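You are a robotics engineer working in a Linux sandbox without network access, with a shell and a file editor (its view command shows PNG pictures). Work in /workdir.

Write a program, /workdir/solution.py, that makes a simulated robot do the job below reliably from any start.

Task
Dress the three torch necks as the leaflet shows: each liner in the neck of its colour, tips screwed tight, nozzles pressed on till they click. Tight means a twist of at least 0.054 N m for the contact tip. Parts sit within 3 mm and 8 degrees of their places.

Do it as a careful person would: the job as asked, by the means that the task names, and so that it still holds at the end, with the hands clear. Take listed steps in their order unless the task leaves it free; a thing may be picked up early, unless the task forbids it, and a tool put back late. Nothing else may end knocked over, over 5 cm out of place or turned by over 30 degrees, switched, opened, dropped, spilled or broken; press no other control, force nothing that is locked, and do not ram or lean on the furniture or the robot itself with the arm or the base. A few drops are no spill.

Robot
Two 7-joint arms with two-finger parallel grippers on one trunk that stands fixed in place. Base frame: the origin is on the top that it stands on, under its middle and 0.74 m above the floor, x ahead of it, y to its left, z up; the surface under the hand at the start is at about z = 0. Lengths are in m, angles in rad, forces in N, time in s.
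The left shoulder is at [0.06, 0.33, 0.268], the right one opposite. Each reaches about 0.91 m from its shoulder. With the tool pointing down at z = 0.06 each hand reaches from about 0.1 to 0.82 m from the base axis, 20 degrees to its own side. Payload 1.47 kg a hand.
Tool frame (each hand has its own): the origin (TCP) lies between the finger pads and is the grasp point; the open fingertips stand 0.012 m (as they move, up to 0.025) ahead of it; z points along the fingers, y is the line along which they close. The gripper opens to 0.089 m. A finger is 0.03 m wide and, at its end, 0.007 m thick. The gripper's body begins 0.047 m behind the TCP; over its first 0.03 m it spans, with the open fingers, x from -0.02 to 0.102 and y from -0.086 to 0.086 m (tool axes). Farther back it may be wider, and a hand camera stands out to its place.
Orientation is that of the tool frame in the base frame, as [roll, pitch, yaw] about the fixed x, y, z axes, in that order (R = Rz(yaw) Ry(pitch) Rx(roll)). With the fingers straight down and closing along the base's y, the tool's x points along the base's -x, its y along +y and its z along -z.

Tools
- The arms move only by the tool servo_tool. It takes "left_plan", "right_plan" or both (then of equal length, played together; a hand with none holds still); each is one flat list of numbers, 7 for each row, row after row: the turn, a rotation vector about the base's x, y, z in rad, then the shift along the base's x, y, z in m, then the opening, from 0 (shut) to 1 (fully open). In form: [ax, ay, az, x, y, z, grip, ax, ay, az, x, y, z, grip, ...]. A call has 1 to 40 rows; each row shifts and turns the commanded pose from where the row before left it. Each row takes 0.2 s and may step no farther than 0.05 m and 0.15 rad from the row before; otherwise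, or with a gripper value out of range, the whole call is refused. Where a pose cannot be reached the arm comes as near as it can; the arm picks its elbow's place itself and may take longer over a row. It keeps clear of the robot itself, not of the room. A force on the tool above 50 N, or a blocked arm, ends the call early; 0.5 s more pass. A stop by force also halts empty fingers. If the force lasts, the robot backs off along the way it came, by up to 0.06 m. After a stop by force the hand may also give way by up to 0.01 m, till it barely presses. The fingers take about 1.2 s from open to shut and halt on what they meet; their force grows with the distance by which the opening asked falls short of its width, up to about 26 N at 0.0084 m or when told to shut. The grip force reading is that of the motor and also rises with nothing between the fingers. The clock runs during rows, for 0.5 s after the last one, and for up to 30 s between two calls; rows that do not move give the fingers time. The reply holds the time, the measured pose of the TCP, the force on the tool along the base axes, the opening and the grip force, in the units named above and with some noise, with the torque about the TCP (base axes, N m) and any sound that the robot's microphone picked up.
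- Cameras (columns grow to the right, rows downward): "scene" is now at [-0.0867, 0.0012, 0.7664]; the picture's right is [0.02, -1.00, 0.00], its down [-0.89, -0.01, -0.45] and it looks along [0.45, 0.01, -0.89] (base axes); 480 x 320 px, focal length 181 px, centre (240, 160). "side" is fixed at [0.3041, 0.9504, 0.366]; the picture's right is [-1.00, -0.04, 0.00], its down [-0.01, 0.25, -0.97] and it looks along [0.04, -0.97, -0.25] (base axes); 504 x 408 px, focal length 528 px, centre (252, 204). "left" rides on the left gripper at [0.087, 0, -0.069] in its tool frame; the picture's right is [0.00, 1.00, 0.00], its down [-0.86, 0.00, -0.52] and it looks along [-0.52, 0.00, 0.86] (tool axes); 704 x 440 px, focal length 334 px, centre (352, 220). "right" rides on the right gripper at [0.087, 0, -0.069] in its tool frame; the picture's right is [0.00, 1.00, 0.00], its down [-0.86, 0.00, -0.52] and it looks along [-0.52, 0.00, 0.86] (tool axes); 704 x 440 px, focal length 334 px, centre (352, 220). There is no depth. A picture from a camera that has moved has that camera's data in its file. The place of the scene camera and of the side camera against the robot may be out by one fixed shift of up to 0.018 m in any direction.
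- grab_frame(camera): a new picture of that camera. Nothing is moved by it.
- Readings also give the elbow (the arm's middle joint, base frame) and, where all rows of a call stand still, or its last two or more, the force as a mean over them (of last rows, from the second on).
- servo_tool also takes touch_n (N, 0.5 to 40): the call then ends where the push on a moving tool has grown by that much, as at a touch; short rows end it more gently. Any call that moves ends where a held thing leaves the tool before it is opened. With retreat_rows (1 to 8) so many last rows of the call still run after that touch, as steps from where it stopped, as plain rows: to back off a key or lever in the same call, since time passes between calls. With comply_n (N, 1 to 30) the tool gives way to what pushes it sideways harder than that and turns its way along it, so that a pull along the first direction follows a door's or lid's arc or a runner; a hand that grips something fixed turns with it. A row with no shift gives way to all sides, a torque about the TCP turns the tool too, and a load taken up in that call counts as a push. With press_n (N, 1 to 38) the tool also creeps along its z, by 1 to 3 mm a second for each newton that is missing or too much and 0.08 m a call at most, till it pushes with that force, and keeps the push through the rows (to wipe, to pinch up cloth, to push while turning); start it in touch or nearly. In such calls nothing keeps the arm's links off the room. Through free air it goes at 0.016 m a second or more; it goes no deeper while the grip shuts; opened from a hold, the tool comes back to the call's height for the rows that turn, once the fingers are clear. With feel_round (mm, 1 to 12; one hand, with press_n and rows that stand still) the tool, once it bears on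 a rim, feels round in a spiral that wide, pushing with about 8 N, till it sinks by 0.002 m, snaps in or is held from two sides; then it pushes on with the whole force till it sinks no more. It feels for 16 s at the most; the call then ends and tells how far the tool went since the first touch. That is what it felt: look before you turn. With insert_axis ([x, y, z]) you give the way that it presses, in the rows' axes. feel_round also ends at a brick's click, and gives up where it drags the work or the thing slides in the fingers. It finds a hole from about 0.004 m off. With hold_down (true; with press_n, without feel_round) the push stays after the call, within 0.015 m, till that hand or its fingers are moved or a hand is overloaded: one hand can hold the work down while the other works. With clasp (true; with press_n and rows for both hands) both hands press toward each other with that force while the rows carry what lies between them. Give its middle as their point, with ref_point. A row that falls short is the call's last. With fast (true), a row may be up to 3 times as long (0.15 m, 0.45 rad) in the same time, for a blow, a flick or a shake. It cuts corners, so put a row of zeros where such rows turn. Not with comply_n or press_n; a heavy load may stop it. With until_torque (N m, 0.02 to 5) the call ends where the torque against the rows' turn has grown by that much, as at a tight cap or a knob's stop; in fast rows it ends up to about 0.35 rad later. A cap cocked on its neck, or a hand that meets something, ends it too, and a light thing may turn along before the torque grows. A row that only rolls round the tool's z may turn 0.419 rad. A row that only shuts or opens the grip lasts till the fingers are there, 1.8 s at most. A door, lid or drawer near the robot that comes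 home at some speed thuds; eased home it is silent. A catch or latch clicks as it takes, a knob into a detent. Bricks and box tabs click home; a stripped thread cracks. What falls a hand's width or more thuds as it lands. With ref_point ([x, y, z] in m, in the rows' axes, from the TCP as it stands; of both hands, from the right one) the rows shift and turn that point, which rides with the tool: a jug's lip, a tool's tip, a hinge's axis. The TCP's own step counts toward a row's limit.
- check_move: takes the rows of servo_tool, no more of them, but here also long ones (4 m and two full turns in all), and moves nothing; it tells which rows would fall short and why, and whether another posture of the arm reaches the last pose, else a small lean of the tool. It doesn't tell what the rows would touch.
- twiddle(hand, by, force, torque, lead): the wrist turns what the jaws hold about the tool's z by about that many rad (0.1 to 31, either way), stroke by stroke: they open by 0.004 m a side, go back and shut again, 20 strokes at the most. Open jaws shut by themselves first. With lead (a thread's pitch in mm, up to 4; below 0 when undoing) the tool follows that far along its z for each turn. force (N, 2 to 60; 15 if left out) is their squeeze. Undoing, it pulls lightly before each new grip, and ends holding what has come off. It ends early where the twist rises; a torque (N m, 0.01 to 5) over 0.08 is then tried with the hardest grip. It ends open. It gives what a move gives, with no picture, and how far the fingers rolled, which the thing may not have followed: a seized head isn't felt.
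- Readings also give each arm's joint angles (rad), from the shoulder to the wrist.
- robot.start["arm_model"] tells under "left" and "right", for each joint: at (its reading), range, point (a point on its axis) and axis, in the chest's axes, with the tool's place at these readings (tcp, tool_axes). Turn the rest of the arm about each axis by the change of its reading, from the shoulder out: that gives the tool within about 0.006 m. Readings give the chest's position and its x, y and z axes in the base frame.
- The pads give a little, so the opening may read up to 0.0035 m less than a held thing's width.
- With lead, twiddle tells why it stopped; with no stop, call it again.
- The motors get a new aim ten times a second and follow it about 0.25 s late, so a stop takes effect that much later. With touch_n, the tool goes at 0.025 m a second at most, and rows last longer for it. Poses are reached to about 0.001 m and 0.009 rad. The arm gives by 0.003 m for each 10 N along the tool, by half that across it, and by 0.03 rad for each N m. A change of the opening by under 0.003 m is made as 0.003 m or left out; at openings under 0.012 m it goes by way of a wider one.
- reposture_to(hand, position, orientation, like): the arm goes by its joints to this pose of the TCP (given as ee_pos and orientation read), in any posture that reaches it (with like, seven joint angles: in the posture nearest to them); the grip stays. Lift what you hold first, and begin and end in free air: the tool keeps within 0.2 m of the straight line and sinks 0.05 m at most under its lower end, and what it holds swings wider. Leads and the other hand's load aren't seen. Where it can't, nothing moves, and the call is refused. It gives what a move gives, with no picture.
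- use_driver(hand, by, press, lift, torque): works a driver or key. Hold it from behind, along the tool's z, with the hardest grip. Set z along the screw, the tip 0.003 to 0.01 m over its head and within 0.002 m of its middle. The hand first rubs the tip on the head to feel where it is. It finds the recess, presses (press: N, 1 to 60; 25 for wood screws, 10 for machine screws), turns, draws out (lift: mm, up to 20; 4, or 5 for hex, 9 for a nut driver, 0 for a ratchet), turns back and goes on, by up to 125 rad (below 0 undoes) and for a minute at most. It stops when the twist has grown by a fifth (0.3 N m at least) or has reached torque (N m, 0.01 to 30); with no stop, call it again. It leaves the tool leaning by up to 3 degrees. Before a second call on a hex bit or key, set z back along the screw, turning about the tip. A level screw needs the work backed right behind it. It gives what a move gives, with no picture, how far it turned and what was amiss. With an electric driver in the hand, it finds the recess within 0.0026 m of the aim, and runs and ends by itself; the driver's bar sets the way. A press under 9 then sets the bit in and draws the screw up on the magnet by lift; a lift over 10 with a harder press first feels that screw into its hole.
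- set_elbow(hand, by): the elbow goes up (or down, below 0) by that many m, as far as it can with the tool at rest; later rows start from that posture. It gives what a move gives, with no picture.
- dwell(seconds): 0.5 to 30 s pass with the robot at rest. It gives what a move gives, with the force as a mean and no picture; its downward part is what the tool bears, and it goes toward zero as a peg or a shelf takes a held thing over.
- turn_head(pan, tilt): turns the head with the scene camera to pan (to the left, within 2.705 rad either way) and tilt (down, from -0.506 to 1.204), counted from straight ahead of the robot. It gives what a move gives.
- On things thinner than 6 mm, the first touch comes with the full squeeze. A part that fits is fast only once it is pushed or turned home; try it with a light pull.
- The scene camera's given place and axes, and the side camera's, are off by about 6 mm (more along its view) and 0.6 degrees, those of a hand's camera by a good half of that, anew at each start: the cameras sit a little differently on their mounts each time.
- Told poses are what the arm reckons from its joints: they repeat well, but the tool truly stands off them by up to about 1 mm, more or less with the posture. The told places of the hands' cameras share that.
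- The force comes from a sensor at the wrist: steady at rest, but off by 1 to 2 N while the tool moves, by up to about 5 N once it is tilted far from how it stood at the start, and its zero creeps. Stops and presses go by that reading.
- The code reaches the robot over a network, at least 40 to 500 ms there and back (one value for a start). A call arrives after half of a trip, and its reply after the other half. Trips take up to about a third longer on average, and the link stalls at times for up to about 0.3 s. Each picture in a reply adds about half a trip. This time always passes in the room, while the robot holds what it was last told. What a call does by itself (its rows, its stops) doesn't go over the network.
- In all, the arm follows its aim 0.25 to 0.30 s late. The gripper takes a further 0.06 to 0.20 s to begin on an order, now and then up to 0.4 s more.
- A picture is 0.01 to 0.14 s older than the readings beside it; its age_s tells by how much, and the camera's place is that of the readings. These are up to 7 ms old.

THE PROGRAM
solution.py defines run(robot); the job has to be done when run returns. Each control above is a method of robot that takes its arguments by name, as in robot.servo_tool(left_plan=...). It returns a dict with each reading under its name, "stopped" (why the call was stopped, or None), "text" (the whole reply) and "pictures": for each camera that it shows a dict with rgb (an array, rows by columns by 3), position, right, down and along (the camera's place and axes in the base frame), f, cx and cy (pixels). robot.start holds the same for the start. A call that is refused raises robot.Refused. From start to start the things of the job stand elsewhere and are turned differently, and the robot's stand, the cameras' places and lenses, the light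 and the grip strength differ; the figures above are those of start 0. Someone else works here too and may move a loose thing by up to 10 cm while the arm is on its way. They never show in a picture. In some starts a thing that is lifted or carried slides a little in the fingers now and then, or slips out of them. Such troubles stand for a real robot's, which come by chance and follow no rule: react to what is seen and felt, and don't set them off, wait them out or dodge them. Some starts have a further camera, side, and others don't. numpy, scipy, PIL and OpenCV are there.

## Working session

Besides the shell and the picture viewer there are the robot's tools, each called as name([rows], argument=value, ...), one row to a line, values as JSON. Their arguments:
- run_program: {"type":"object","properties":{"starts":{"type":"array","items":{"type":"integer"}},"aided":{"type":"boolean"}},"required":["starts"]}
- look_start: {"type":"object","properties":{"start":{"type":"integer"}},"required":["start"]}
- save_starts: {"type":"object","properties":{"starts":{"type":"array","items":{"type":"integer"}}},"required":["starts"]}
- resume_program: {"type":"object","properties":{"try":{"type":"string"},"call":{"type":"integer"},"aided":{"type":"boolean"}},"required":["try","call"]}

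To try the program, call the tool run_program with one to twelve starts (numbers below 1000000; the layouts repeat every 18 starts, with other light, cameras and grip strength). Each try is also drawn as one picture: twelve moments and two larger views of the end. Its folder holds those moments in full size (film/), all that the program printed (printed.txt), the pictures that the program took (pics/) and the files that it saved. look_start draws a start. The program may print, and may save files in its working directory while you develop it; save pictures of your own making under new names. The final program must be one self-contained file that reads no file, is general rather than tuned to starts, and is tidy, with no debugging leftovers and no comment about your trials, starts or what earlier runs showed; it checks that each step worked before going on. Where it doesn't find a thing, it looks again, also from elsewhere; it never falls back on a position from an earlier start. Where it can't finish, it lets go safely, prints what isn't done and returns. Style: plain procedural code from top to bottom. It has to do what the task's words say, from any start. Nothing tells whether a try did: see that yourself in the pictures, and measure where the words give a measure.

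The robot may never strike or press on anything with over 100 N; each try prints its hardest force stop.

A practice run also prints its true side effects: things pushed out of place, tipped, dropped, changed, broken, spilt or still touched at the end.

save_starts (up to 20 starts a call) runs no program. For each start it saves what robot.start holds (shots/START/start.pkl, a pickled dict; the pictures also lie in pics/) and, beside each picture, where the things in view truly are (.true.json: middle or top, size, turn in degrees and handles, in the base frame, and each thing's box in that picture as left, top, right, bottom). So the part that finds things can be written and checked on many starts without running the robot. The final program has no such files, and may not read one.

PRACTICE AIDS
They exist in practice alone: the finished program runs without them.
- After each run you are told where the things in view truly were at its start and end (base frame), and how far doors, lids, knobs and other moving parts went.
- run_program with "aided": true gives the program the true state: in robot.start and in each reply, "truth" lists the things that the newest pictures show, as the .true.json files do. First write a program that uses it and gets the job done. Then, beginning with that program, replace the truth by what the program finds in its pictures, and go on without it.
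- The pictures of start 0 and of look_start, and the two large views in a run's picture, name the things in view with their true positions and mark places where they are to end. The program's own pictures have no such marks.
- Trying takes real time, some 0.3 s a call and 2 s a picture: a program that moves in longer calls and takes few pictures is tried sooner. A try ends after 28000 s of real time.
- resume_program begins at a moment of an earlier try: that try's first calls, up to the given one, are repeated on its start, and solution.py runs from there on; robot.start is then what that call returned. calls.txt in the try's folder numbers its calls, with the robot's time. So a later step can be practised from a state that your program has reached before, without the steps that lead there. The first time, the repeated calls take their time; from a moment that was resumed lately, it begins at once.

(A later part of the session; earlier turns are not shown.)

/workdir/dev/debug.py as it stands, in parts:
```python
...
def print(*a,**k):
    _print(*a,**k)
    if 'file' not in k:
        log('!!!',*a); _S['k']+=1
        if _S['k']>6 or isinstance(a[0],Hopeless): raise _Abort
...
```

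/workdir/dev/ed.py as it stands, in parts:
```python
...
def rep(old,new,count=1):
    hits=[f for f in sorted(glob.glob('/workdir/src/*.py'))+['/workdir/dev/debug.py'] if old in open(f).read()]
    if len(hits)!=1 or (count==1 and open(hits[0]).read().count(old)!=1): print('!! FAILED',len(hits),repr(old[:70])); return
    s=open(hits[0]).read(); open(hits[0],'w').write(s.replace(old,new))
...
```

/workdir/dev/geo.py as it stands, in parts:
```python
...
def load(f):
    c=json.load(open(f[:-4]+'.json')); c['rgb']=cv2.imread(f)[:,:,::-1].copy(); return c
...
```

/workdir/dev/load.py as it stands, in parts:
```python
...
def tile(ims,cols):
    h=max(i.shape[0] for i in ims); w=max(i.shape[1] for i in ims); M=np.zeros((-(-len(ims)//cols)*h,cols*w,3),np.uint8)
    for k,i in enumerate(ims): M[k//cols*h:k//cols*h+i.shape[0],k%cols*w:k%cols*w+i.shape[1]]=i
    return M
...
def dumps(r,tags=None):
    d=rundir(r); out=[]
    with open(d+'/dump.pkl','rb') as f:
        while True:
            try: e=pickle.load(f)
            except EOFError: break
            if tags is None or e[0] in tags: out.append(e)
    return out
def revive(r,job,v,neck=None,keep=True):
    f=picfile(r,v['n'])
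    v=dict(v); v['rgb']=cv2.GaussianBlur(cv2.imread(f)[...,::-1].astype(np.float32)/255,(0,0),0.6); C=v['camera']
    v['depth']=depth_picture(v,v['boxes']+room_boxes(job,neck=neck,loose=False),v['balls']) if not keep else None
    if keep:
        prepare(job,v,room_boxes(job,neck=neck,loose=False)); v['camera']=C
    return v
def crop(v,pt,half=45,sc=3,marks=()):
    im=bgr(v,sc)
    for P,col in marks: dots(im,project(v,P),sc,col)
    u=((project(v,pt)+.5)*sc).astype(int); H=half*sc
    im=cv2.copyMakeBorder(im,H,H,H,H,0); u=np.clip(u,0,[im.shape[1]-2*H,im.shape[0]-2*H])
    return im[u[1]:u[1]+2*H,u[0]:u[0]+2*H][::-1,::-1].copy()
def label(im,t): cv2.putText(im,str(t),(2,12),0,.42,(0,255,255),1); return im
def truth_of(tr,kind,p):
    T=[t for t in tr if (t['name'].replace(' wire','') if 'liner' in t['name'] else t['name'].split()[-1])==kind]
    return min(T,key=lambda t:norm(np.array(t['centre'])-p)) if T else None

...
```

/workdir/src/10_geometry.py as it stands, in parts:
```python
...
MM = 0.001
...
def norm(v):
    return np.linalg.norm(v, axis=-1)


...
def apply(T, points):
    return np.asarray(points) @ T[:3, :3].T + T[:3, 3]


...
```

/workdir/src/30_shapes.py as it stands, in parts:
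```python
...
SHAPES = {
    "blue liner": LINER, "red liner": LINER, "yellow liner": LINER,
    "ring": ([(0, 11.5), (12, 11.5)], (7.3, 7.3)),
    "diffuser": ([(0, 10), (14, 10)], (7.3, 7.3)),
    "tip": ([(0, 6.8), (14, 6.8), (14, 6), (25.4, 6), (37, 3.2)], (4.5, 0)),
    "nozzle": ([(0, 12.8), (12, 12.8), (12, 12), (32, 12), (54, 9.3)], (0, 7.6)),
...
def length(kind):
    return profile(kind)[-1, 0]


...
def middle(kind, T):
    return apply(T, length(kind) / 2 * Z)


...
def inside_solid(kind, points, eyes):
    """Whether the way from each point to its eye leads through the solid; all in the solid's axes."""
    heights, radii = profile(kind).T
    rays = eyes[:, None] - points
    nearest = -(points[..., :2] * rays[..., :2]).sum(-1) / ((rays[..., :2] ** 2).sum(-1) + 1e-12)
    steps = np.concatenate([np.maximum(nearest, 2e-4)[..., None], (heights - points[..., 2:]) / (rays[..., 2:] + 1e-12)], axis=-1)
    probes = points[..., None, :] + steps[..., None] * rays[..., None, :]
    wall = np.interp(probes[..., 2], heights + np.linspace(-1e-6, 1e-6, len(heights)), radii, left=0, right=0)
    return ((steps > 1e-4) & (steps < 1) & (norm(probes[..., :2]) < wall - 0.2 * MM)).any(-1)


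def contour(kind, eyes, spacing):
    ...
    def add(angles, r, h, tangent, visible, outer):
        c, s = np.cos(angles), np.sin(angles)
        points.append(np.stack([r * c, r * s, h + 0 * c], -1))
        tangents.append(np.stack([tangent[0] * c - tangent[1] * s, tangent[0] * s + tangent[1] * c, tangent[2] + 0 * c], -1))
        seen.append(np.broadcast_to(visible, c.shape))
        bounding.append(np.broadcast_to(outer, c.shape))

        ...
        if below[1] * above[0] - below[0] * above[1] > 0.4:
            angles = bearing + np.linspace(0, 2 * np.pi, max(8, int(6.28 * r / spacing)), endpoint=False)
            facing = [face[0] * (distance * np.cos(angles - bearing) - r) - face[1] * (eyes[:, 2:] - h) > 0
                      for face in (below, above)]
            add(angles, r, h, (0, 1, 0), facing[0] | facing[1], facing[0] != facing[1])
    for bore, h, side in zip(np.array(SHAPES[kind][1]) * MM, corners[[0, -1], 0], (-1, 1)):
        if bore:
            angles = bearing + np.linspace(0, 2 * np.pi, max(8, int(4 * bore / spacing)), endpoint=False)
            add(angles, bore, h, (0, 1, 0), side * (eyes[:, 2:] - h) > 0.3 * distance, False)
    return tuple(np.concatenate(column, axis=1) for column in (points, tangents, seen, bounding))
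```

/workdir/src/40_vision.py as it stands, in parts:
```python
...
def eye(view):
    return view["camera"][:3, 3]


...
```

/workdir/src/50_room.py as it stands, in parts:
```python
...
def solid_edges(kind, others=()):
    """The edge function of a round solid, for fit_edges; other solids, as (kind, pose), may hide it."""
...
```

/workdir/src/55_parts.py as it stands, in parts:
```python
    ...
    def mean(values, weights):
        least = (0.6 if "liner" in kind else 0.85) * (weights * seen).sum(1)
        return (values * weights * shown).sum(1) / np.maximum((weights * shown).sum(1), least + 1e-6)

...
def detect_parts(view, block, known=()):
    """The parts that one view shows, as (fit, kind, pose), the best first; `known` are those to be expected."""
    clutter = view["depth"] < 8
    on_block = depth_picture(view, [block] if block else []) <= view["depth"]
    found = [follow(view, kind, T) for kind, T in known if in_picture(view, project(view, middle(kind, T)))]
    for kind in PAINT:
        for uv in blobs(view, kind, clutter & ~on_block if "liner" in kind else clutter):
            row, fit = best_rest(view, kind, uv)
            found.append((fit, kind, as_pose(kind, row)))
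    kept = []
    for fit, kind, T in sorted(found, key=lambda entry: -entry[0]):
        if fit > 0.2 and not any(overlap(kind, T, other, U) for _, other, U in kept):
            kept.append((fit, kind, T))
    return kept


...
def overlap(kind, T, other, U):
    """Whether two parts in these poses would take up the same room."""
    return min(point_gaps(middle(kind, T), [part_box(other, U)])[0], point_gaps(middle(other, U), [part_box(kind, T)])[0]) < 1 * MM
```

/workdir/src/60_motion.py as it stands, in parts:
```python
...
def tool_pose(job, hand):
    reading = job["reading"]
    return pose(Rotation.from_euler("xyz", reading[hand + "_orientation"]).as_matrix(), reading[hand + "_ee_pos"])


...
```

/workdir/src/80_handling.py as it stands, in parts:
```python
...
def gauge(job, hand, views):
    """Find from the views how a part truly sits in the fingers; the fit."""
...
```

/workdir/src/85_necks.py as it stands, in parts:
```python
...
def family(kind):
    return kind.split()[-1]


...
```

```bash
cd /workdir; grep -B32 "can't be lined up" runs/010_start12/log.txt | grep -E 'gauge|servo|!!!' | cut -c1-250;  grep -B32 "can't be lined up" runs/010_start3/log.txt | grep -E 'gauge|servo|!!!' | cut -c1-250
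```

```text
  36 servo l 80.5 [404.7 199.  107.8] F [0.0, 0.1, -0.1] Tz 0.0 w 0.0188  e [-0.   0.3  0.1] [-2. -2.  1.]  
  38 servo l 83.8 [404.3 198.9  62.9] F [0.2, -0.2, -0.2] Tz 0.0 w 0.0188 {'touch_n': 5} e [-0.4  0.2  0.2] [-0.  1.  1.]  
  39 servo l 85.6 [404.3 198.9  63. ] F [0.6, 0.0, -0.3] Tz 0.0 w 0.0048  e [-0.4  0.2  0.3] [ 0. -2.  1.]  
  40 servo l 87.4 [405.  199.1  86.7] F [0.1, 0.0, -0.3] Tz -0.01 w 0.0048  e [ 0.3  0.4 -0. ] [-0.  1.  1.]  
  41 servo l 89.2 [404.5 199.  141.8] F [0.0, -0.1, -0.4] Tz -0.01 w 0.0048  e [-0.2  0.3  0.1] [-0.  1.  1.]  
   gauge fit 0.77 in tool [-2.1  1.  58.3] [ 0.037 -0.015 -0.999] moved [-2.3  1.  -0.7] foot [343.3  36.9 147.4] [-0.04  -0.015  0.999] bias {'l': array([0.8, 1. , 0.4]), 'r': array([ 0.8,  0. , -0.1])} | truth d=[-0.3 -0.5 -1.4] tilt 0 yaw 168.0 z 
  49 servo l 103.2 [341.   35.7 190.3] F [0.2, 0.1, 0.1] Tz 0.0 w 0.0048 {'touch_n': 5} e [ 0.2  0.2 -0.1] [ 3. -2.  3.]  
   gauge fit 0.72 in tool [-1.   0.8 59.8] [-0.012 -0.011 -1.   ] moved [ 1.1 -0.2  1.5] foot [339.9  35.8 130.5] [0.047 0.001 0.999] bias {'l': array([0.4, 0.9, 0.6]), 'r': array([ 0.8,  0.7, -0.3])} | truth d=[-1.1  0.2  0.5] tilt 2 yaw 168.0 z [0.
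  53 servo l 106.7 [339.   35.3 191. ] F [0.2, 0.1, -0.1] Tz 0.0 w 0.0048 {'touch_n': 5} e [-0.  -0.1 -0.8] [-5.  1.  1.]  
   gauge fit 0.72 in tool [-1.4  1.2 57.7] [ 0.006 -0.021 -1.   ] moved [-0.3  0.4 -2.1] foot [341.   35.6 133.3] [-0.017 -0.005  1.   ] bias {'l': array([0.4, 1.3, 1.7]), 'r': array([ 0.8,  0.7, -0.1])} | truth d=[-0.6 -0.4 -1.3] tilt 1 yaw 168.0 z 
  57 servo l 110.1 [340.3  35.5 190.2] F [0.2, 0.2, 0.0] Tz 0.0 w 0.0048 {'touch_n': 5} e [ 0.6 -0.1  0.5] [1. 1. 1.]  
   gauge fit 0.73 in tool [-1.3  1.3 59.1] [ 0.023 -0.022 -0.999] moved [0.  0.2 1.3] foot [341.2  35.7 131.1] [-0.016 -0.002  1.   ] bias {'l': array([0.2, 1.3, 0.5]), 'r': array([ 0.9,  0.7, -0.2])} | truth d=[-0.8  0.4 -1.1] tilt 1 yaw 168.0 z [0.
  61 servo l 113.4 [340.8  35.8 190.7] F [-0.3, -0.2, -0.3] Tz 0.0 w 0.0048 {'touch_n': 5} e [-0.   0.2 -0.4] [2. 3. 3.]  
   gauge fit 0.73 in tool [-1.8  1.  58. ] [-0.011 -0.018 -1.   ] moved [-0.4 -0.4 -1.1] foot [341.1  35.6 132.7] [0.037 0.002 0.999] bias {'l': array([0.9, 1.1, 0.9]), 'r': array([ 0.9,  0.7, -0.1])} | truth d=[-1.   0.3 -1.7] tilt 2 yaw 168.0 z [0.
  65 servo l 117.0 [338.2  35.3 190.2] F [0.1, 0.1, -0.3] Tz 0.0 w 0.0048 {'touch_n': 5} e [-0.2 -0.4  0.2] [ 2. -1.  1.]  
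!!! the blue liner can't be lined up; trying again
  189 servo l 334.4 [483.  272.   73.4] F [-0.4, 0.3, 0.1] Tz -0.01 w 0.038  e [ 0.3 -0.2  0.4] [-0.  3. -2.]  
  191 servo l 337.6 [483.  272.2  28.3] F [-0.2, 0.0, 0.3] Tz 0.0 w 0.038 {'touch_n': 5} e [ 0.3 -0.   0.3] [-1.  3. -2.]  
  192 servo l 339.5 [482.9 272.3  28.2] F [-0.2, 0.1, 0.2] Tz 0.0 w 0.0228  e [0.2 0.1 0.2] [-0.  3. -2.]  
  193 servo l 341.3 [482.6 272.4  83.1] F [-0.1, 0.1, -0.1] Tz 0.0 w 0.0228  e [-0.1  0.2  0.1] [-0.  3. -2.]  
   gauge fit 0.43 in tool [-1.9 -0.  27.1] [ 0.009 -0.001 -1.   ] moved [-2.  -0.  -1.1] foot [344.  -48.1 162.8] [-0.012 -0.004  1.   ] bias {'l': array([0.9, 0.6, 0.7]), 'r': array([ 1.6, -0.6, -0.2])} | truth d=[-0.9  0.1 -0.8] tilt 0 yaw -128.0 z
  201 servo l 354.1 [339.9 -48.3 174. ] F [-0.3, 0.0, -0.4] Tz 0.01 w 0.0228 {'touch_n': 5} e [ 0.5  0.8 -0.2] [ 5. -3.  2.]  
   gauge fit 0.44 in tool [-0.4  1.  26.1] [-0.184  0.001 -0.983] moved [ 1.5  1.1 -1.1] foot [340.2 -47.2 147.9] [ 0.19  -0.019  0.982] bias {'l': array([0.9, 1.3, 0.6]), 'r': array([ 0.7,  0.3, -0.1])} | truth d=[-0.4 -0.7 -1.8] tilt 0 yaw -128.0 z
  205 servo l 358.6 [336.4 -50.1 172.2] F [0.1, 0.2, -0.5] Tz 0.0 w 0.0228 {'touch_n': 5} e [ 0.7 -0.2 -0.4] [ 2. -2. -1.]  
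   gauge fit 0.42 in tool [-3.   1.2 27.3] [ 0.013  0.012 -1.   ] moved [-2.6  0.2  1.2] foot [344.5 -49.5 145.9] [-0.197  0.027  0.98 ] bias {'l': array([0.8, 1.3, 1. ]), 'r': array([ 0.7,  0.3, -0.1])} | truth d=[-2.3 -0.6 -0.8] tilt 11 yaw -128.0 
  209 servo l 362.3 [338.3 -50.4 174.1] F [-0.3, -0.1, -0.3] Tz 0.0 w 0.0228 {'touch_n': 5} e [ 0.1  0.2 -0.2] [ 1.  3. -1.]  
   gauge fit 0.43 in tool [-0.7  0.6 26.2] [-0.129  0.015 -0.992] moved [ 2.3 -0.6 -1.1] foot [338.6 -49.5 147.9] [ 0.145 -0.011  0.989] bias {'l': array([1. , 1.2, 0.7]), 'r': array([ 0.7,  0.4, -0.1])} | truth d=[-0.5 -0.5 -1.8] tilt 1 yaw -129.0 z
  213 servo l 366.0 [337.  -50.7 173.5] F [0.3, 0.0, -0.3] Tz 0.0 w 0.0228 {'touch_n': 5} e [ 0.1 -0.8  0.6] [-5. -3.  1.]  
   gauge fit 0.40 in tool [-2.9  1.3 28.8] [-0.024  0.019 -1.   ] moved [-2.2  0.7  2.6] foot [343.8 -49.7 145.3] [-0.108  0.018  0.994] bias {'l': array([0.7, 1.6, 0.4]), 'r': array([0.7, 0.3, 0. ])} | truth d=[-2.2 -0.4 -0.3] tilt 8 yaw -128.0 z [0
  217 servo l 369.5 [337.2 -50.5 174.9] F [0.3, 0.2, 0.1] Tz 0.0 w 0.0228 {'touch_n': 5} e [-0.   0.3 -0.8] [4. 3. 0.]  
!!! the ring can't be lined up; trying again
  138 servo l 281.7 [221.5 -75.1  73.8] F [0.1, -0.4, 0.4] Tz -0.01 w 0.0369  e [0.2 0.2 0.8] [ 1. -2.  0.]  
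  140 servo l 284.8 [221.1 -75.2  27.9] F [-0.4, -0.3, 0.3] Tz -0.01 w 0.0369 {'touch_n': 5} e [-0.2  0.1 -0.1] [ 1. -2.  0.]  
  141 servo l 286.5 [221.  -75.   27.9] F [-0.4, -0.4, 0.7] Tz 0.0 w 0.0228  e [-0.3  0.3 -0.1] [ 1. -2.  0.]  
  142 servo l 288.2 [221.1 -75.   83.4] F [-0.1, -0.7, 0.4] Tz 0.0 w 0.0228  e [-0.2  0.3  0.4] [ 1. -2.  0.]  
   gauge fit 0.42 in tool [-1.2 -1.1 27.2] [-0.054 -0.004 -0.999] moved [-0.9 -1.1 -0.7] foot [341.6  36.1 162.7] [0.054 0.002 0.999] bias {'l': array([ 0.9, -0.4,  0.8]), 'r': array([ 1.1, -0.4,  0.5])} | truth d=[ 0.1 -0.1 -0.7] tilt 0 yaw -178.0 z
  150 servo l 300.0 [337.4  36.4 174.3] F [0.1, -0.7, 0.3] Tz 0.0 w 0.0228 {'touch_n': 5} e [-0.1 -0.4  0.2] [-5. -1. -3.]  
   gauge fit 0.43 in tool [-1.9 -0.  27.5] [-0.019 -0.003 -1.   ] moved [-0.7  1.   0.3] foot [340.8  36.7 146.9] [-0.036 -0.     0.999] bias {'l': array([0.7, 0.7, 1. ]), 'r': array([0.3, 1. , 0.5])} | truth d=[-0.6 -0.7 -0.9] tilt 3 yaw -178.0 z [0
  154 servo l 303.0 [338.2  35.4 174.3] F [0.0, -0.7, 0.2] Tz 0.0 w 0.0228 {'touch_n': 5} e [ 0.3 -0.4 -0.2] [ 4. -4. -2.]  
   gauge fit 0.44 in tool [-3.3  0.2 27.3] [ 0.067 -0.008 -0.998] moved [-1.4  0.2 -0.2] foot [342.   36.3 147.1] [-0.087 -0.024  0.996] bias {'l': array([1.3, 0.6, 0.7]), 'r': array([0.3, 1. , 0.5])} | truth d=[-1.5 -1.1 -1.1] tilt 1 yaw -178.0 z [0
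  158 servo l 306.1 [339.3  35.7 174.6] F [0.2, -0.7, 0.5] Tz -0.01 w 0.0228 {'touch_n': 5} e [ 0.4 -0.2  0.2] [-3. -3. -2.]  
   gauge fit 0.40 in tool [-1.8 -0.2 27.5] [-0.039 -0.004 -0.999] moved [ 1.5 -0.4  0.2] foot [339.4  35.2 147.1] [0.101 0.025 0.995] bias {'l': array([1. , 0.6, 0.5]), 'r': array([0.3, 1. , 0.5])} | truth d=[-1.  -0.3 -1. ] tilt 4 yaw -178.0 z [0.14
  162 servo l 309.2 [337.4  35.9 174.3] F [0.6, -0.7, 0.4] Tz 0.0 w 0.0228 {'touch_n': 5} e [-0.1 -0.1 -0.1] [ 0.  4. -2.]  
   gauge fit 0.46 in tool [-2.7 -0.2 27.2] [ 0.056 -0.004 -0.998] moved [-0.9  0.  -0.3] foot [341.1  36.3 147.2] [-0.089 -0.016  0.996] bias {'l': array([1.1, 0.4, 0.6]), 'r': array([0.3, 1.1, 0.5])} | truth d=[-0.5 -0.2 -0.2] tilt 2 yaw -178.0 z [0
  166 servo l 312.3 [338.9  35.7 174. ] F [0.4, -0.9, 0.1] Tz -0.01 w 0.0228 {'touch_n': 5} e [-0.2 -0.5 -0.3] [-1.  0. -2.]  
!!! the ring can't be lined up; trying again
```

```bash
cd /workdir; cat > /tmp/a.py <<'E'
exec(open('/workdir/dev/load.py').read())
ims=[]
for r,n0,n1 in (('010_start12',195,212),('010_start3',145,158)):
  D=[d for d in dumps(r,['gauge']) if n0<d[1]<n1]
  for tag,n,(job,hand,views),tr in D[:3]:
    views=[revive(r,job,v,neck=c) for v in views for c in [min(job['necks'],key=lambda c:norm(job['necks'][c][:2]-tool_pose(job,hand)[:2,3]))]]
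    f=gauge(job,hand,views); H=job['held'][hand]; T=tool_pose(job,hand)@H['pose']
    for v in views:
        p,t=solid_edges(H['kind'])(v,T)
        d=norm(eye(v)-T[:3,3]); half=int(.03*v['f']/d); sc=max(1,round(150/half))
        ims+=[cv2.resize(crop(v,middle(H['kind'],T),half,sc,[(apply(T,p),(0,255,0))]),(330,330),interpolation=cv2.INTER_AREA)]
cv2.imwrite('v/a.png',tile(ims,4))
E
OMP_NUM_THREADS=1 python3 /tmp/a.py
```

```text
(no output)
```

View /workdir/v/a.png

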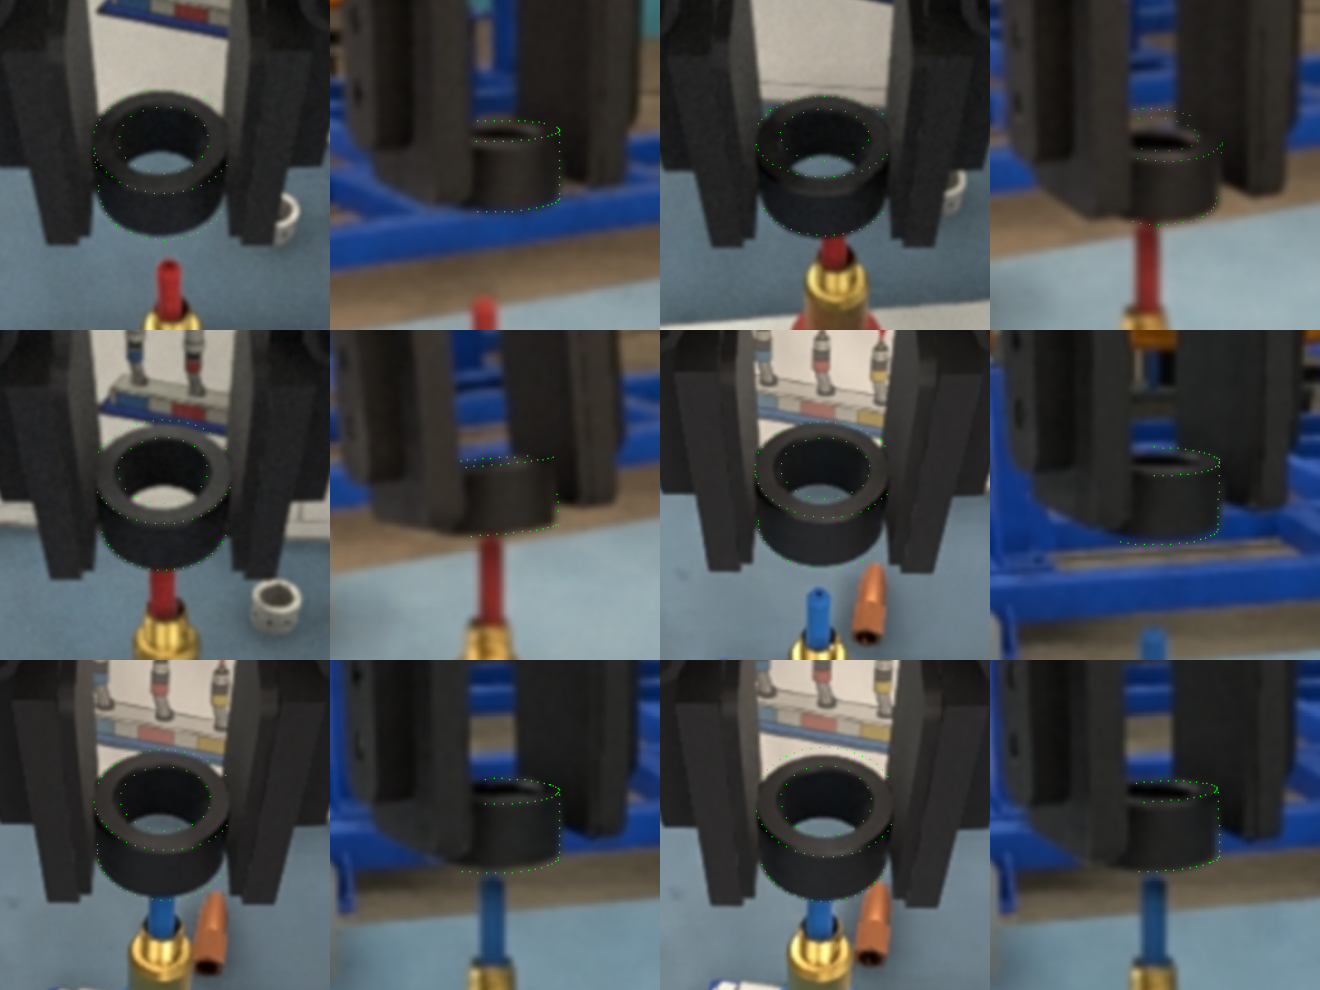

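```bash
cd /workdir; cat dev/ed.py; cat > /tmp/e.py <<'E'
exec(open('/workdir/dev/ed.py').read())
rep('''    return ((steps > 1e-4) & (steps < 1) & (norm(probes[..., :2]) < wall - 0.2 * MM)).any(-1)
''','''    off_axis = norm(probes[..., :2])
    through_bore = (off_axis[..., 1:] < (min(SHAPES[kind][1]) + 0.1) * MM).all(-1)
    return ((steps > 1e-4) & (steps < 1) & (off_axis < wall - 0.2 * MM)).any(-1) & ~through_bore
''')
rep('''            add(angles, bore, h, (0, 1, 0), side * (eyes[:, 2:] - h) > 0.3 * distance, False)
''','''            rise = side * (eyes[:, 2:] - h)
            through = 2 * min(SHAPES[kind][1]) * MM * np.cos(angles - bearing) * rise > 1.1 * length(kind) * distance
            add(angles, bore, h, (0, 1, 0), (rise > 0.3 * distance) | ((rise < 0) & through), False)
''')
rep('''        if fit > 0.2 and not any(overlap(kind, T, other, U) for _, other, U in kept):''',
'''        if fit > 0.2 and not any(overlap(kind, T, other, U) or (kind == other and "liner" in kind) for _, other, U in kept):''')
E
python3 /tmp/e.py; cat > dev/gb.py <<'E'
# gauge benchmark on aided dumps
exec(open('/workdir/dev/load.py').read())
def cases(runs):
    for r in runs:
        for tag,n,(job,hand,views),tr in dumps(r,['gauge']):
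            c=min(job['necks'],key=lambda c:norm(job['necks'][c][:2]-tool_pose(job,hand)[:2,3]))
            if norm(job['necks'][c][:2]-tool_pose(job,hand)[:2,3])>.03: c=None
            yield r,n,job,hand,[revive(r,job,v,neck=c,keep=True) for v in views],tr,c
if __name__=='__main__':
  R={}
  for r,n,job,hand,views,tr,c in cases(sys.argv[1:]):
    H=job['held'][hand]; k=H['kind']
    f=gauge(job,hand,views); T=tool_pose(job,hand)@H['pose']; t=truth_of(tr,k,middle(k,T))
    if t is None or c is None: continue
    d=(np.array(t['centre'])-middle(k,T))*1000; tilt=np.degrees(np.arccos(min(1,abs(T[2,2]))))
    R.setdefault(family(k),[]).append([*d,tilt-t['tilt'],f])
    if abs(tilt-t['tilt'])>3 or norm(d[:2])>2: print(r,n,k,'fit %.2f'%f,d.round(1),'tilt %.1f'%tilt,t['tilt'])
  for k,v in R.items(): v=np.array(v); print(k,len(v),'mean',v.mean(0).round(2),'sd',v.std(0).round(2))
E
OMP_NUM_THREADS=1 python3 dev/gb.py 010_start12 010_start3 009_start20 009_start3
```

```text
import glob,sys
def rep(old,new,count=1):
    hits=[f for f in sorted(glob.glob('/workdir/src/*.py'))+['/workdir/dev/debug.py'] if old in open(f).read()]
    if len(hits)!=1 or (count==1 and open(hits[0]).read().count(old)!=1): print('!! FAILED',len(hits),repr(old[:70])); return
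    s=open(hits[0]).read(); open(hits[0],'w').write(s.replace(old,new))
def fn(name,new):
    """replace a whole top-level function"""
    for f in sorted(glob.glob('/workdir/src/*.py')):
        s=open(f).read(); k=s.find('\ndef '+name+'(')
        if k>=0:
            e=s.find('\n\n\n',k+1); e=len(s)-1 if e<0 else e
            open(f,'w').write(s[:k+1]+new.strip('\n')+s[e:] if new.strip() else s[:k-2]+s[e:]); return
    print('!! NO FUNCTION',name)
010_start12 169 ring fit 0.44 [-2.3 -0.8 -0.3] tilt 1.6 0
010_start12 203 ring fit 0.44 [-0.4 -0.7 -1.8] tilt 11.0 0
010_start12 207 ring fit 0.42 [-2.4 -0.6 -0.8] tilt 11.7 11
010_start12 211 ring fit 0.43 [-0.5 -0.5 -1.8] tilt 8.8 1
010_start12 215 ring fit 0.40 [-2.3 -0.5 -0.3] tilt 6.7 8
010_start12 233 ring fit 0.40 [-0.4 -1.  -2.6] tilt 2.4 8
010_start12 322 diffuser fit 0.35 [-3.8 -1.1  1.8] tilt 1.4 0
010_start12 357 diffuser fit 0.35 [-3.  -0.5  0.4] tilt 2.4 0
010_start12 361 diffuser fit 0.31 [-2.1 -0.9  0.1] tilt 1.7 6
010_start3 59 blue liner fit 0.73 [ 0.3 -0.8 -1.7] tilt 3.2 0
010_start3 148 ring fit 0.42 [ 0.2 -0.3 -0.7] tilt 3.1 0
010_start3 156 ring fit 0.44 [-1.5 -1.1 -1.1] tilt 5.1 1
010_start3 174 ring fit 0.41 [ 0.8 -0.6 -1.6] tilt 7.5 3
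010_start3 303 diffuser fit 0.31 [-0.2 -0.7  0.4] tilt 4.3 0
010_start3 307 diffuser fit 0.24 [ 0.4 -1.9 -0.3] tilt 0.5 4
009_start20 130 ring fit 0.43 [-1.   0.6 -1.5] tilt 4.1 0
009_start20 133 ring fit 0.44 [-0.2  0.7 -1.9] tilt 0.3 4
009_start20 200 ring fit 0.49 [-1.4  0.6 -1.9] tilt 5.2 0
009_start20 203 ring fit 0.47 [-0.5  0.1 -2. ] tilt 0.8 5
009_start20 206 ring fit 0.47 [-0.3  0.2 -1.5] tilt 2.1 6
009_start20 209 ring fit 0.50 [-0.3  0.5 -2.4] tilt 0.6 8
009_start20 266 ring fit 0.34 [-2.3  0.7  0.5] tilt 1.0 0
009_start20 269 ring fit 0.34 [-2.3  1.3  0.5] tilt 4.2 1
009_start20 272 ring fit 0.35 [-4.5  0.7  1.5] tilt 1.6 3
009_start20 275 ring fit 0.35 [-4.5  0.8  3.2] tilt 1.8 1
009_start20 481 diffuser fit 0.34 [-2.2  0.7 -1.1] tilt 1.3 0
009_start20 544 tip fit 0.33 [-1.7 -0.1 -0.1] tilt 4.7 1
009_start20 550 tip fit 0.29 [-0.3 -0.6  0.3] tilt 4.1 1
009_start20 553 tip fit 0.31 [-1.2 -0.4  0.3] tilt 1.8 5
009_start20 599 tip fit 0.28 [-1.8 -0.9  0.7] tilt 4.5 3
009_start20 602 tip fit 0.31 [-1.8 -0.2 -0. ] tilt 1.5 7
009_start20 631 tip fit 0.33 [3.2 0.  1.3] tilt 1.2 6
009_start20 634 tip fit 0.30 [3.2 0.1 1.9] tilt 6.6 5
009_start20 637 tip fit 0.29 [2.3 0.8 1.4] tilt 2.6 2
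009_start20 640 tip fit 0.28 [4.2 0.2 1.7] tilt 0.1 5
009_start20 643 tip fit 0.29 [3.5 0.5 2.9] tilt 4.6 5
009_start20 652 tip fit 0.32 [ 0.1 -0.2  1.1] tilt 3.3 9
009_start20 655 tip fit 0.26 [-0.4 -0.6  1.9] tilt 1.6 6
009_start20 713 tip fit 0.26 [-0.9 -0.1  2.6] tilt 10.6 3
009_start20 716 tip fit 0.19 [ 4.2 -0.9  1.9] tilt 5.0 32
009_start20 719 tip fit 0.14 [ 4.1 -1.6  1.7] tilt 9.4 41
009_start20 722 tip fit 0.16 [ 2.8 -1.2  1.2] tilt 5.2 36
009_start20 747 tip fit 0.19 [ 9.2 -0.9  4.3] tilt 20.2 45
009_start20 750 tip fit 0.18 [4.7 0.8 4.4] tilt 3.6 29
009_start20 753 tip fit 0.19 [6.2 0.2 8.6] tilt 11.7 29
009_start20 756 tip fit 0.17 [3.2 0.3 6.5] tilt 1.8 22
009_start20 759 tip fit 0.19 [3.2 0.4 4.8] tilt 1.3 25
009_start20 768 tip fit 0.22 [3.9 2.  3.9] tilt 1.2 25
009_start20 771 tip fit 0.19 [ 1.8  2.1 -0.8] tilt 1.1 24
009_start20 774 tip fit 0.25 [-0.7  2.4  0.2] tilt 9.4 24
009_start20 777 tip fit 0.26 [-1.3  1.7 -0.6] tilt 20.0 21
009_start20 801 tip fit 0.28 [-2.4  0.8  0. ] tilt 7.2 7
009_start20 810 tip fit 0.38 [-2.4  1.  -0.8] tilt 1.7 2
009_start20 819 tip fit 0.29 [-2.   0.7 -0.6] tilt 3.6 2
009_start20 831 tip fit 0.36 [-0.6  1.1 -1. ] tilt 4.6 1
009_start20 886 tip fit 0.28 [-3.3  0.7 -0.9] tilt 7.6 5
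009_start20 889 tip fit 0.28 [-2.1  0.1 -0.3] tilt 1.8 1
009_start20 914 tip fit 0.29 [-2.2  0.8  0.1] tilt 10.1 9
009_start20 948 tip fit 0.29 [-2.6  0.8  0.7] tilt 2.3 2
009_start20 951 tip fit 0.21 [-2.7  0.2 -1.6] tilt 0.7 4
009_start20 954 tip fit 0.19 [-2.6  0.7 -1.6] tilt 0.8 4
009_start20 979 tip fit 0.19 [-3.2  0.  -1.7] tilt 2.8 12
009_start20 982 tip fit 0.21 [-2.6  0.7 -0.9] tilt 4.2 10
009_start20 1000 tip fit 0.30 [-2.2  0.2 -0.3] tilt 1.0 3
009_start20 1003 tip fit 0.25 [-2.6  0.7 -0.2] tilt 0.6 2
009_start20 1028 tip fit 0.26 [-2.3  0.5 -0.2] tilt 1.3 2
009_start20 1031 tip fit 0.23 [-2.3  0.3  0.3] tilt 1.3 2
009_start20 1056 tip fit 0.24 [-2.5  0.6  0.3] tilt 3.7 5
009_start20 1059 tip fit 0.22 [-2.6  0.8 -0.1] tilt 0.8 2
009_start20 1093 tip fit 0.23 [-2.1  1.   0.4] tilt 0.4 2
009_start20 1116 tip fit 0.23 [-2.6  0.5  1. ] tilt 0.2 2
009_start20 1139 tip fit 0.22 [-2.1  0.7  0.5] tilt 0.6 3
009_start20 1168 tip fit 0.27 [-2.3  0.3  0.5] tilt 0.4 2
009_start20 1171 tip fit 0.23 [-2.1  0.4 -0. ] tilt 1.8 3
009_start20 1227 tip fit 0.21 [-2.1  0.4  0.2] tilt 0.6 1
009_start20 1259 tip fit 0.27 [-2.1  0.6 -0.3] tilt 0.4 1
009_start20 1262 tip fit 0.27 [-1.9  0.6 -0.3] tilt 0.7 1
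009_start20 1287 tip fit 0.21 [ 2.7 -0.   1.7] tilt 6.8 2
009_start20 1290 tip fit 0.37 [ 4.  -1.   1.5] tilt 17.8 5
009_start3 169 ring fit 0.45 [-1.5 -0.1 -0.9] tilt 3.3 0
009_start3 238 ring fit 0.44 [-1.4  0.7 -0.4] tilt 3.0 0
009_start3 579 diffuser fit 0.22 [-0.8 -0.6 -0.1] tilt 0.6 5
009_start3 862 tip fit 0.34 [-0.4  0.7 16. ] tilt 9.6 6
009_start3 865 tip fit 0.36 [ 4.9 -0.6 18. ] tilt 13.7 15
009_start3 871 tip fit 0.34 [-0.2  0.1 17. ] tilt 0.8 7
009_start3 874 tip fit 0.35 [-0.9  0.2 16.8] tilt 3.2 7
009_start3 882 tip fit 0.30 [ 1.6 -0.4 15.7] tilt 1.5 11
009_start3 885 tip fit 0.36 [ 2.   0.2 16.7] tilt 2.6 9
009_start3 888 tip fit 0.36 [ 1.3  0.2 16.8] tilt 5.6 12
009_start3 891 tip fit 0.38 [ 5.  -1.1 16.5] tilt 15.5 17
009_start3 908 tip fit 0.35 [-0.7  0.5 16. ] tilt 2.6 8
009_start3 911 tip fit 0.37 [ 3.5 -0.5 18.8] tilt 13.4 10
009_start3 923 tip fit 0.32 [-2.1  1.2 15.5] tilt 8.8 4
009_start3 926 tip fit 0.36 [-1.1 -0.  16.2] tilt 1.1 5
009_start3 952 tip fit 0.34 [ 2.4 -0.3 14.6] tilt 10.8 8
009_start3 955 tip fit 0.34 [ 5.2 -0.6 14.9] tilt 15.5 19
009_start3 969 tip fit 0.30 [ 1.8 -0.7 16.6] tilt 7.0 11
009_start3 972 tip fit 0.38 [ 5.9 -0.8 17.9] tilt 12.4 18
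009_start3 978 tip fit 0.33 [ 2.4 -0.4 16.8] tilt 0.9 10
009_start3 981 tip fit 0.38 [ 4.6 -0.6 19.4] tilt 13.9 11
009_start3 992 tip fit 0.31 [-3.  -0.1 15.5] tilt 3.1 6
009_start3 1024 tip fit 0.31 [-1.7  0.6 16.1] tilt 0.3 10
009_start3 1047 tip fit 0.31 [-1.1  0.  14.6] tilt 2.0 9
009_start3 1050 tip fit 0.31 [-2.4  0.1 15.3] tilt 2.8 7
009_start3 1053 tip fit 0.33 [-1.8 -0.8 16.4] tilt 0.3 4
009_start3 1082 tip fit 0.27 [-2.3  0.3 14.1] tilt 12.4 4
009_start3 1085 tip fit 0.31 [ 1.2 -0.1 15.6] tilt 3.3 8
009_start3 1088 tip fit 0.35 [ 2.  -0.6 16.1] tilt 1.6 12
009_start3 1111 tip fit 0.34 [ 2.5 -0.1 15.7] tilt 4.9 13
009_start3 1114 tip fit 0.34 [ 6.3 -0.5 18. ] tilt 11.0 18
009_start3 1117 tip fit 0.29 [ 2.  -0.8 17.4] tilt 1.2 7
009_start3 1123 tip fit 0.36 [ 3.7 -0.7 17.1] tilt 2.6 14
009_start3 1134 tip fit 0.42 [ 6.3  0.1 16.5] tilt 8.9 25
009_start3 1137 tip fit 0.36 [ 5.5 -0.8 17.5] tilt 14.8 16
009_start3 1143 tip fit 0.34 [ 1.2 -0.1 17.5] tilt 1.4 5
009_start3 1150 tip fit 0.32 [ 0.   0.3 15.3] tilt 14.1 7
009_start3 1153 tip fit 0.38 [ 6.  -0.8 16.1] tilt 10.3 20
009_start3 1156 tip fit 0.35 [ 1.3 -0.2 16.5] tilt 4.8 10
009_start3 1159 tip fit 0.34 [ 3.6  0.  15.9] tilt 0.7 15
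009_start3 1183 tip fit 0.35 [ 2.9 -0.3 16.6] tilt 3.2 14
009_start3 1186 tip fit 0.37 [ 6.1  0.  18.3] tilt 13.5 18
009_start3 1218 tip fit 0.32 [-1.5  0.8 15.7] tilt 7.2 3
009_start3 1221 tip fit 0.33 [ 0.6  0.3 16.1] tilt 7.2 4
009_start3 1224 tip fit 0.35 [ 2.5  0.1 16. ] tilt 5.1 11
009_start3 1227 tip fit 0.39 [ 5.9  0.1 17.4] tilt 14.4 17
liner 34 mean [-0.6  -0.31 -0.9   0.53  0.71] sd [0.57 0.65 0.82 1.04 0.04]
ring 45 mean [-1.04 -0.22 -0.82  0.84  0.42] sd [1.05 0.65 1.   3.16 0.04]
diffuser 14 mean [-1.29 -0.42 -0.26  0.12  0.32] sd [1.19 0.69 0.77 2.54 0.05]
tip 155 mean [ 0.23  0.22  7.47 -2.97  0.3 ] sd [2.55 0.63 7.96 7.12 0.06]
```

```bash
cd /workdir; cat > /tmp/a.py <<'E'
exec(open('/workdir/dev/load.py').read())
ims=[]
for r,ns in (('009_start20',(544,550,631,801,886,1028,1259)),('009_start3',(862,1047))):
  D=[d for d in dumps(r,['gauge']) if d[1] in ns]
  for tag,n,(job,hand,views),tr in D:
    c=min(job['necks'],key=lambda c:norm(job['necks'][c][:2]-tool_pose(job,hand)[:2,3]))
    views=[revive(r,job,v,neck=c) for v in views]
    f=gauge(job,hand,views); H=job['held'][hand]; T=tool_pose(job,hand)@H['pose']
    print(n,(H['pose'][:3,3]*1000).round(1),H['pose'][:3,2].round(2))
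    for v in sorted(views,key=lambda v:v['hand']!=hand):
        p,t=solid_edges(H['kind'])(v,T)
        d=norm(eye(v)-T[:3,3]); half=int(.035*v['f']/d); sc=max(1,round(150/half))
        ims+=[label(cv2.resize(crop(v,T[:3,3]+.008*Z,half,sc,[(apply(T,p),(0,255,0))]),(260,260),interpolation=cv2.INTER_AREA),n)]
cv2.imwrite('v/a.png',tile(ims,6))
E
OMP_NUM_THREADS=1 python3 /tmp/a.py
```

```text
544 [ 1.1  0.6 40.8] [-0.08 -0.   -1.  ]
550 [ 1.5  0.6 41.4] [-0.09 -0.01 -1.  ]
631 [ 6.2  0.3 41.2] [-0.08 -0.01 -1.  ]
801 [ 8.  -0.6 39.2] [-0.53  0.03 -0.85]
886 [ 3.2  0.3 40.9] [-0.37 -0.02 -0.93]
1028 [-8.   0.3 41.2] [ 0.08 -0.03 -1.  ]
1259 [-11.1  -0.1  40. ] [ 0.21 -0.02 -0.98]
862 [-4.2  0.3 56. ] [ 0.21 -0.02 -0.98]
1047 [ 6.5 -0.  55.6] [-0.19 -0.   -0.98]
```

View /workdir/v/a.png

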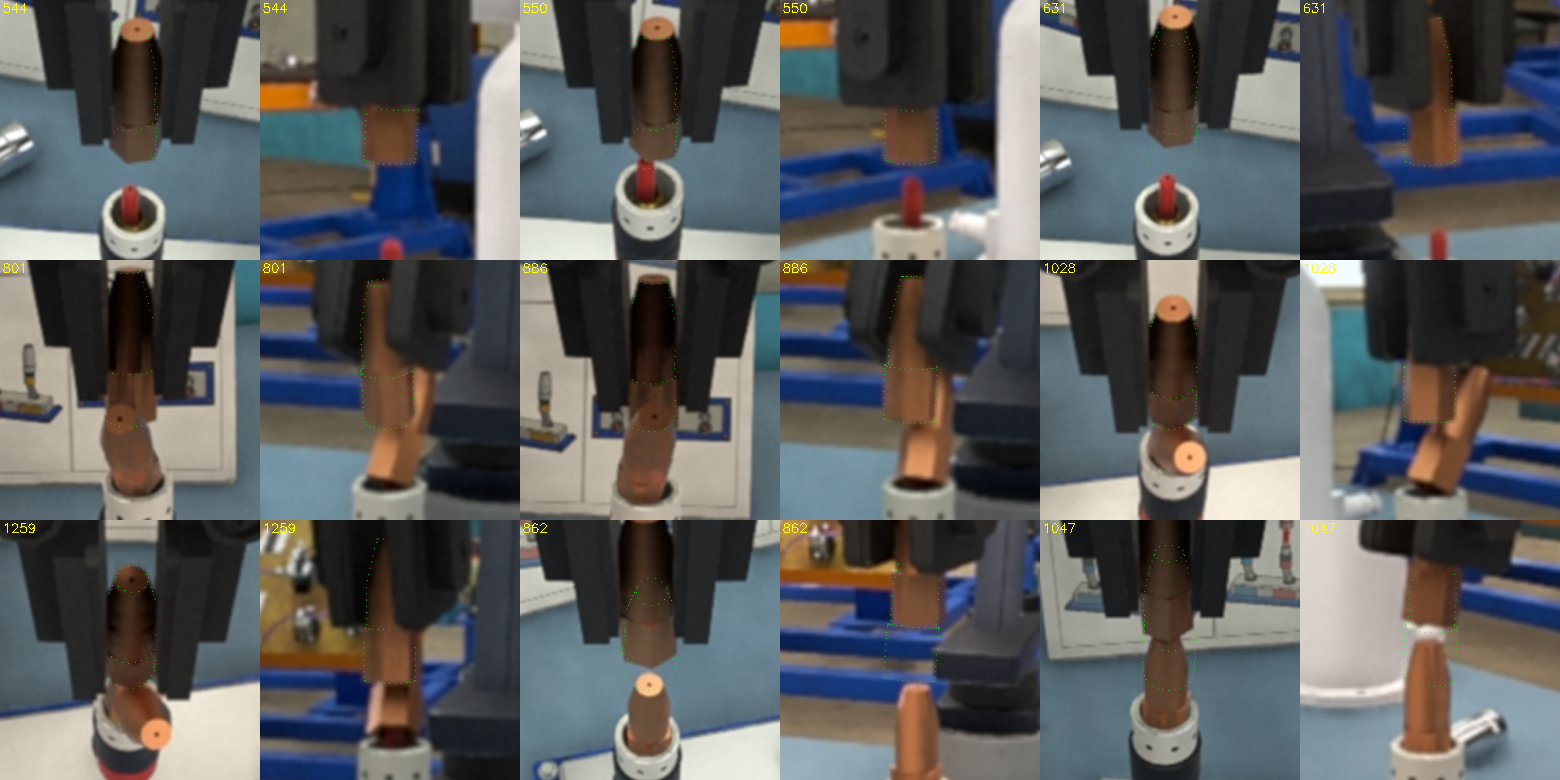

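```bash
cd /workdir; grep -nE 'lowered|=====|lift |!!!|set_on' runs/009_start20/log.txt | awk '/===== tip/{f=1} f' | cut -c1-200 | head -40; grep -nE 'lowered|=====|lift |!!!|set_on' runs/009_start3/log.txt | awk '/===== tip/{f=1} f' | cut -c1-200 | head -10; echo; grep -hE 'lowered| lift ' runs/010_start{12,3}/log.txt | cut -c1-150
```

```text
774:===== tip red after call 508 cpu 204
819:set_on left red
855:   lowered to 129.8 | truth d=[-0.7 -0.4 18.2] tilt 3 yaw 106.0 z [0.129, 0.167]
880:   lowered to 129.7 | truth d=[-1.6 -0.5 18.3] tilt 3 yaw 106.0 z [0.13, 0.167]
909:   lowered to 129.9 | truth d=[-1.8 -0.6 18.1] tilt 6 yaw 106.0 z [0.129, 0.168]
911:!!! the tip doesn't go onto the red neck; trying again
920:set_on left red
941:!!! the tip can't be lined up; trying again
950:set_on left red
978:   lowered to 127.9 | truth d=[-0.4 -0.7 21.1] tilt 4 yaw 106.0 z [0.13, 0.168]
985:   lift None | truth d=[-2.3  2.7  9.5] tilt 15 yaw 108.0 z [0.126, 0.165]
986:!!! the tip isn't on the red neck; trying again
1027:set_on right red
1065:   lowered to 144.5 | truth d=[-11.2   2.2   0.5] tilt 36 yaw 128.0 z [0.125, 0.166]
1087:!!! the tip can't be lined up; trying again
1096:set_on right red
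1117:!!! the tip can't be lined up; trying again
1126:set_on right red
1147:!!! the tip can't be lined up; trying again
1156:set_on right red
1177:!!! the tip can't be lined up; trying again
1186:set_on right red
1207:!!! the tip can't be lined up; trying again
1216:set_on right red
1254:   lowered to 149.3 | truth d=[-10.8   2.1  -3.3] tilt 36 yaw 150.0 z [0.126, 0.166]
1285:   lowered to 149.7 | truth d=[-9.8  0.4 -3.7] tilt 37 yaw 154.0 z [0.126, 0.166]
1316:   lowered to 148.9 | truth d=[-12.9   0.4  -1.9] tilt 37 yaw 155.0 z [0.126, 0.167]
1318:!!! the tip doesn't go onto the red neck; trying again
1327:set_on right red
1361:   lowered to 149.6 | truth d=[-11.    1.8  -2.6] tilt 38 yaw 153.0 z [0.127, 0.167]
1383:!!! the tip can't be lined up; trying again
1392:set_on right red
1422:   lowered to 151.0 | truth d=[-12.2   0.2  -5. ] tilt 37 yaw 153.0 z [0.126, 0.166]
1453:   lowered to 151.0 | truth d=[-11.2   2.3  -5. ] tilt 37 yaw 154.0 z [0.126, 0.167]
1484:   lowered to 150.6 | truth d=[-11.   -0.   -3.6] tilt 40 yaw 153.0 z [0.127, 0.167]
1486:!!! the tip doesn't go onto the red neck; trying again
1495:set_on right red
1523:   lowered to 147.9 | truth d=[-14.4   0.6  -0.9] tilt 40 yaw 151.0 z [0.127, 0.167]
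1548:   lowered to 148.5 | truth d=[-13.6   1.3  -1.5] tilt 40 yaw 151.0 z [0.127, 0.167]
1573:   lowered to 149.1 | truth d=[-13.3   2.   -2.1] tilt 40 yaw 149.0 z [0.127, 0.167]
885:===== tip blue after call 603 cpu 257
905:!!! the tip left the fingers; trying again
925:!!! the left arm refused a way: it found no way there; nothing moved; trying again
950:set_on right blue
978:   lowered to 129.7 | truth d=[-0.6  0.3 18.3] tilt 2 yaw -71.0 z [0.129, 0.167]
1003:   lowered to 129.7 | truth d=[-0.6  1.3 18.3] tilt 4 yaw -71.0 z [0.129, 0.167]
1028:   lowered to 121.7 | truth d=[-0.4  0.4 18.3] tilt 0 yaw -71.0 z [0.121, 0.158]
1035:   lift None | truth d=[-0.3 -0.9  3.5] tilt 0 yaw -71.0 z [0.121, 0.158]
1036:!!! the tip isn't on the blue neck; trying again
1095:set_on right blue

   lowered to 98.8 | truth d=[-0.8  0.5 24.2] tilt 1 yaw 168.0 z [0.098, 0.148]
   lift -0.8 | truth d=[-0.8 -0.6  0. ] tilt 0 yaw 162.0 z [0.092, 0.142]
   lowered to 99.7 | truth d=[-0.6 -0.6 24.3] tilt 0 yaw -114.0 z [0.098, 0.149]
   lift -0.9 | truth d=[-1.   0.3  0. ] tilt 0 yaw -108.0 z [0.092, 0.142]
   lowered to 99.9 | truth d=[-0.2 -0.1 24.1] tilt 2 yaw -152.0 z [0.099, 0.149]
   lift -0.2 | truth d=[-0.7 -0.6  0. ] tilt 0 yaw -158.0 z [0.092, 0.142]
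   lowered to 102.4 | truth d=[-1.3  0.6  5.6] tilt 1 yaw 135.0 z [0.101, 0.114]
   lift 0.9 | truth d=[-0.8 -0.6  0. ] tilt 0 yaw 137.0 z [0.092, 0.104]
   lowered to 122.1 | truth d=[-0.4 -0.3  3.9] tilt 11 yaw -129.0 z [0.117, 0.134]
   lift -0.0 | truth d=[-1.   0.3  0. ] tilt 0 yaw -129.0 z [0.092, 0.104]
   lowered to 103.5 | truth d=[-0.2 -0.6  4.5] tilt 1 yaw -52.0 z [0.102, 0.115]
   lift -0.1 | truth d=[-0.7 -0.6  0. ] tilt 0 yaw -58.0 z [0.092, 0.104]
   lowered to 104.7 | truth d=[-1.  -0.1  6.3] tilt 1 yaw -101.0 z [0.104, 0.118]
   lift -0.9 | truth d=[-0.8 -0.6  0. ] tilt 0 yaw -100.0 z [0.104, 0.118]
   lowered to 106.3 | truth d=[-2.1 -0.8  6.7] tilt 7 yaw 41.0 z [0.104, 0.122]
   lift -1.1 | truth d=[-1.  -0.7  0. ] tilt 0 yaw 39.0 z [0.104, 0.118]
   lowered to 98.6 | truth d=[-0.  -1.2 23.4] tilt 1 yaw 110.0 z [0.097, 0.147]
   lift -0.3 | truth d=[-0.3 -1.1  0. ] tilt 0 yaw 101.0 z [0.092, 0.142]
   lowered to 99.0 | truth d=[ 0.3 -0.6 23. ] tilt 0 yaw -114.0 z [0.097, 0.147]
   lift -0.7 | truth d=[ 0.7 -1.6  0. ] tilt 0 yaw -103.0 z [0.092, 0.142]
   lowered to 99.1 | truth d=[ 0.5  0.4 24.9] tilt 3 yaw -130.0 z [0.098, 0.149]
   lift -0.5 | truth d=[-0.6  0.4  0. ] tilt 0 yaw -136.0 z [0.092, 0.142]
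   lowered to 103.1 | truth d=[-0.3 -0.4  4.9] tilt 1 yaw -178.0 z [0.102, 0.115]
   lift 0.4 | truth d=[-0.3 -0.1  0. ] tilt 0 yaw 179.0 z [0.092, 0.104]
   lowered to 103.4 | truth d=[ 0.7 -0.6  4.6] tilt 4 yaw -136.0 z [0.101, 0.115]
   lift 0.4 | truth d=[ 0.7 -0.6  0. ] tilt 0 yaw -133.0 z [0.092, 0.104]
   lowered to 104.0 | truth d=[-1.8  0.4  7. ] tilt 1 yaw 59.0 z [0.104, 0.117]
   lift 0.1 | truth d=[-0.6  0.4  0. ] tilt 0 yaw 57.0 z [0.092, 0.104]
   lowered to 105.2 | truth d=[-0.3  0.1  5.8] tilt 1 yaw -127.0 z [0.104, 0.118]
   lift -1.0 | truth d=[-0.3 -0.1  0. ] tilt 0 yaw -128.0 z [0.104, 0.118]
   lowered to 104.8 | truth d=[ 0.9 -1.6  7.2] tilt 4 yaw -71.0 z [0.104, 0.12]
   lift -0.4 | truth d=[ 0.7 -1.6  0. ] tilt 0 yaw -70.0 z [0.104, 0.118]
```

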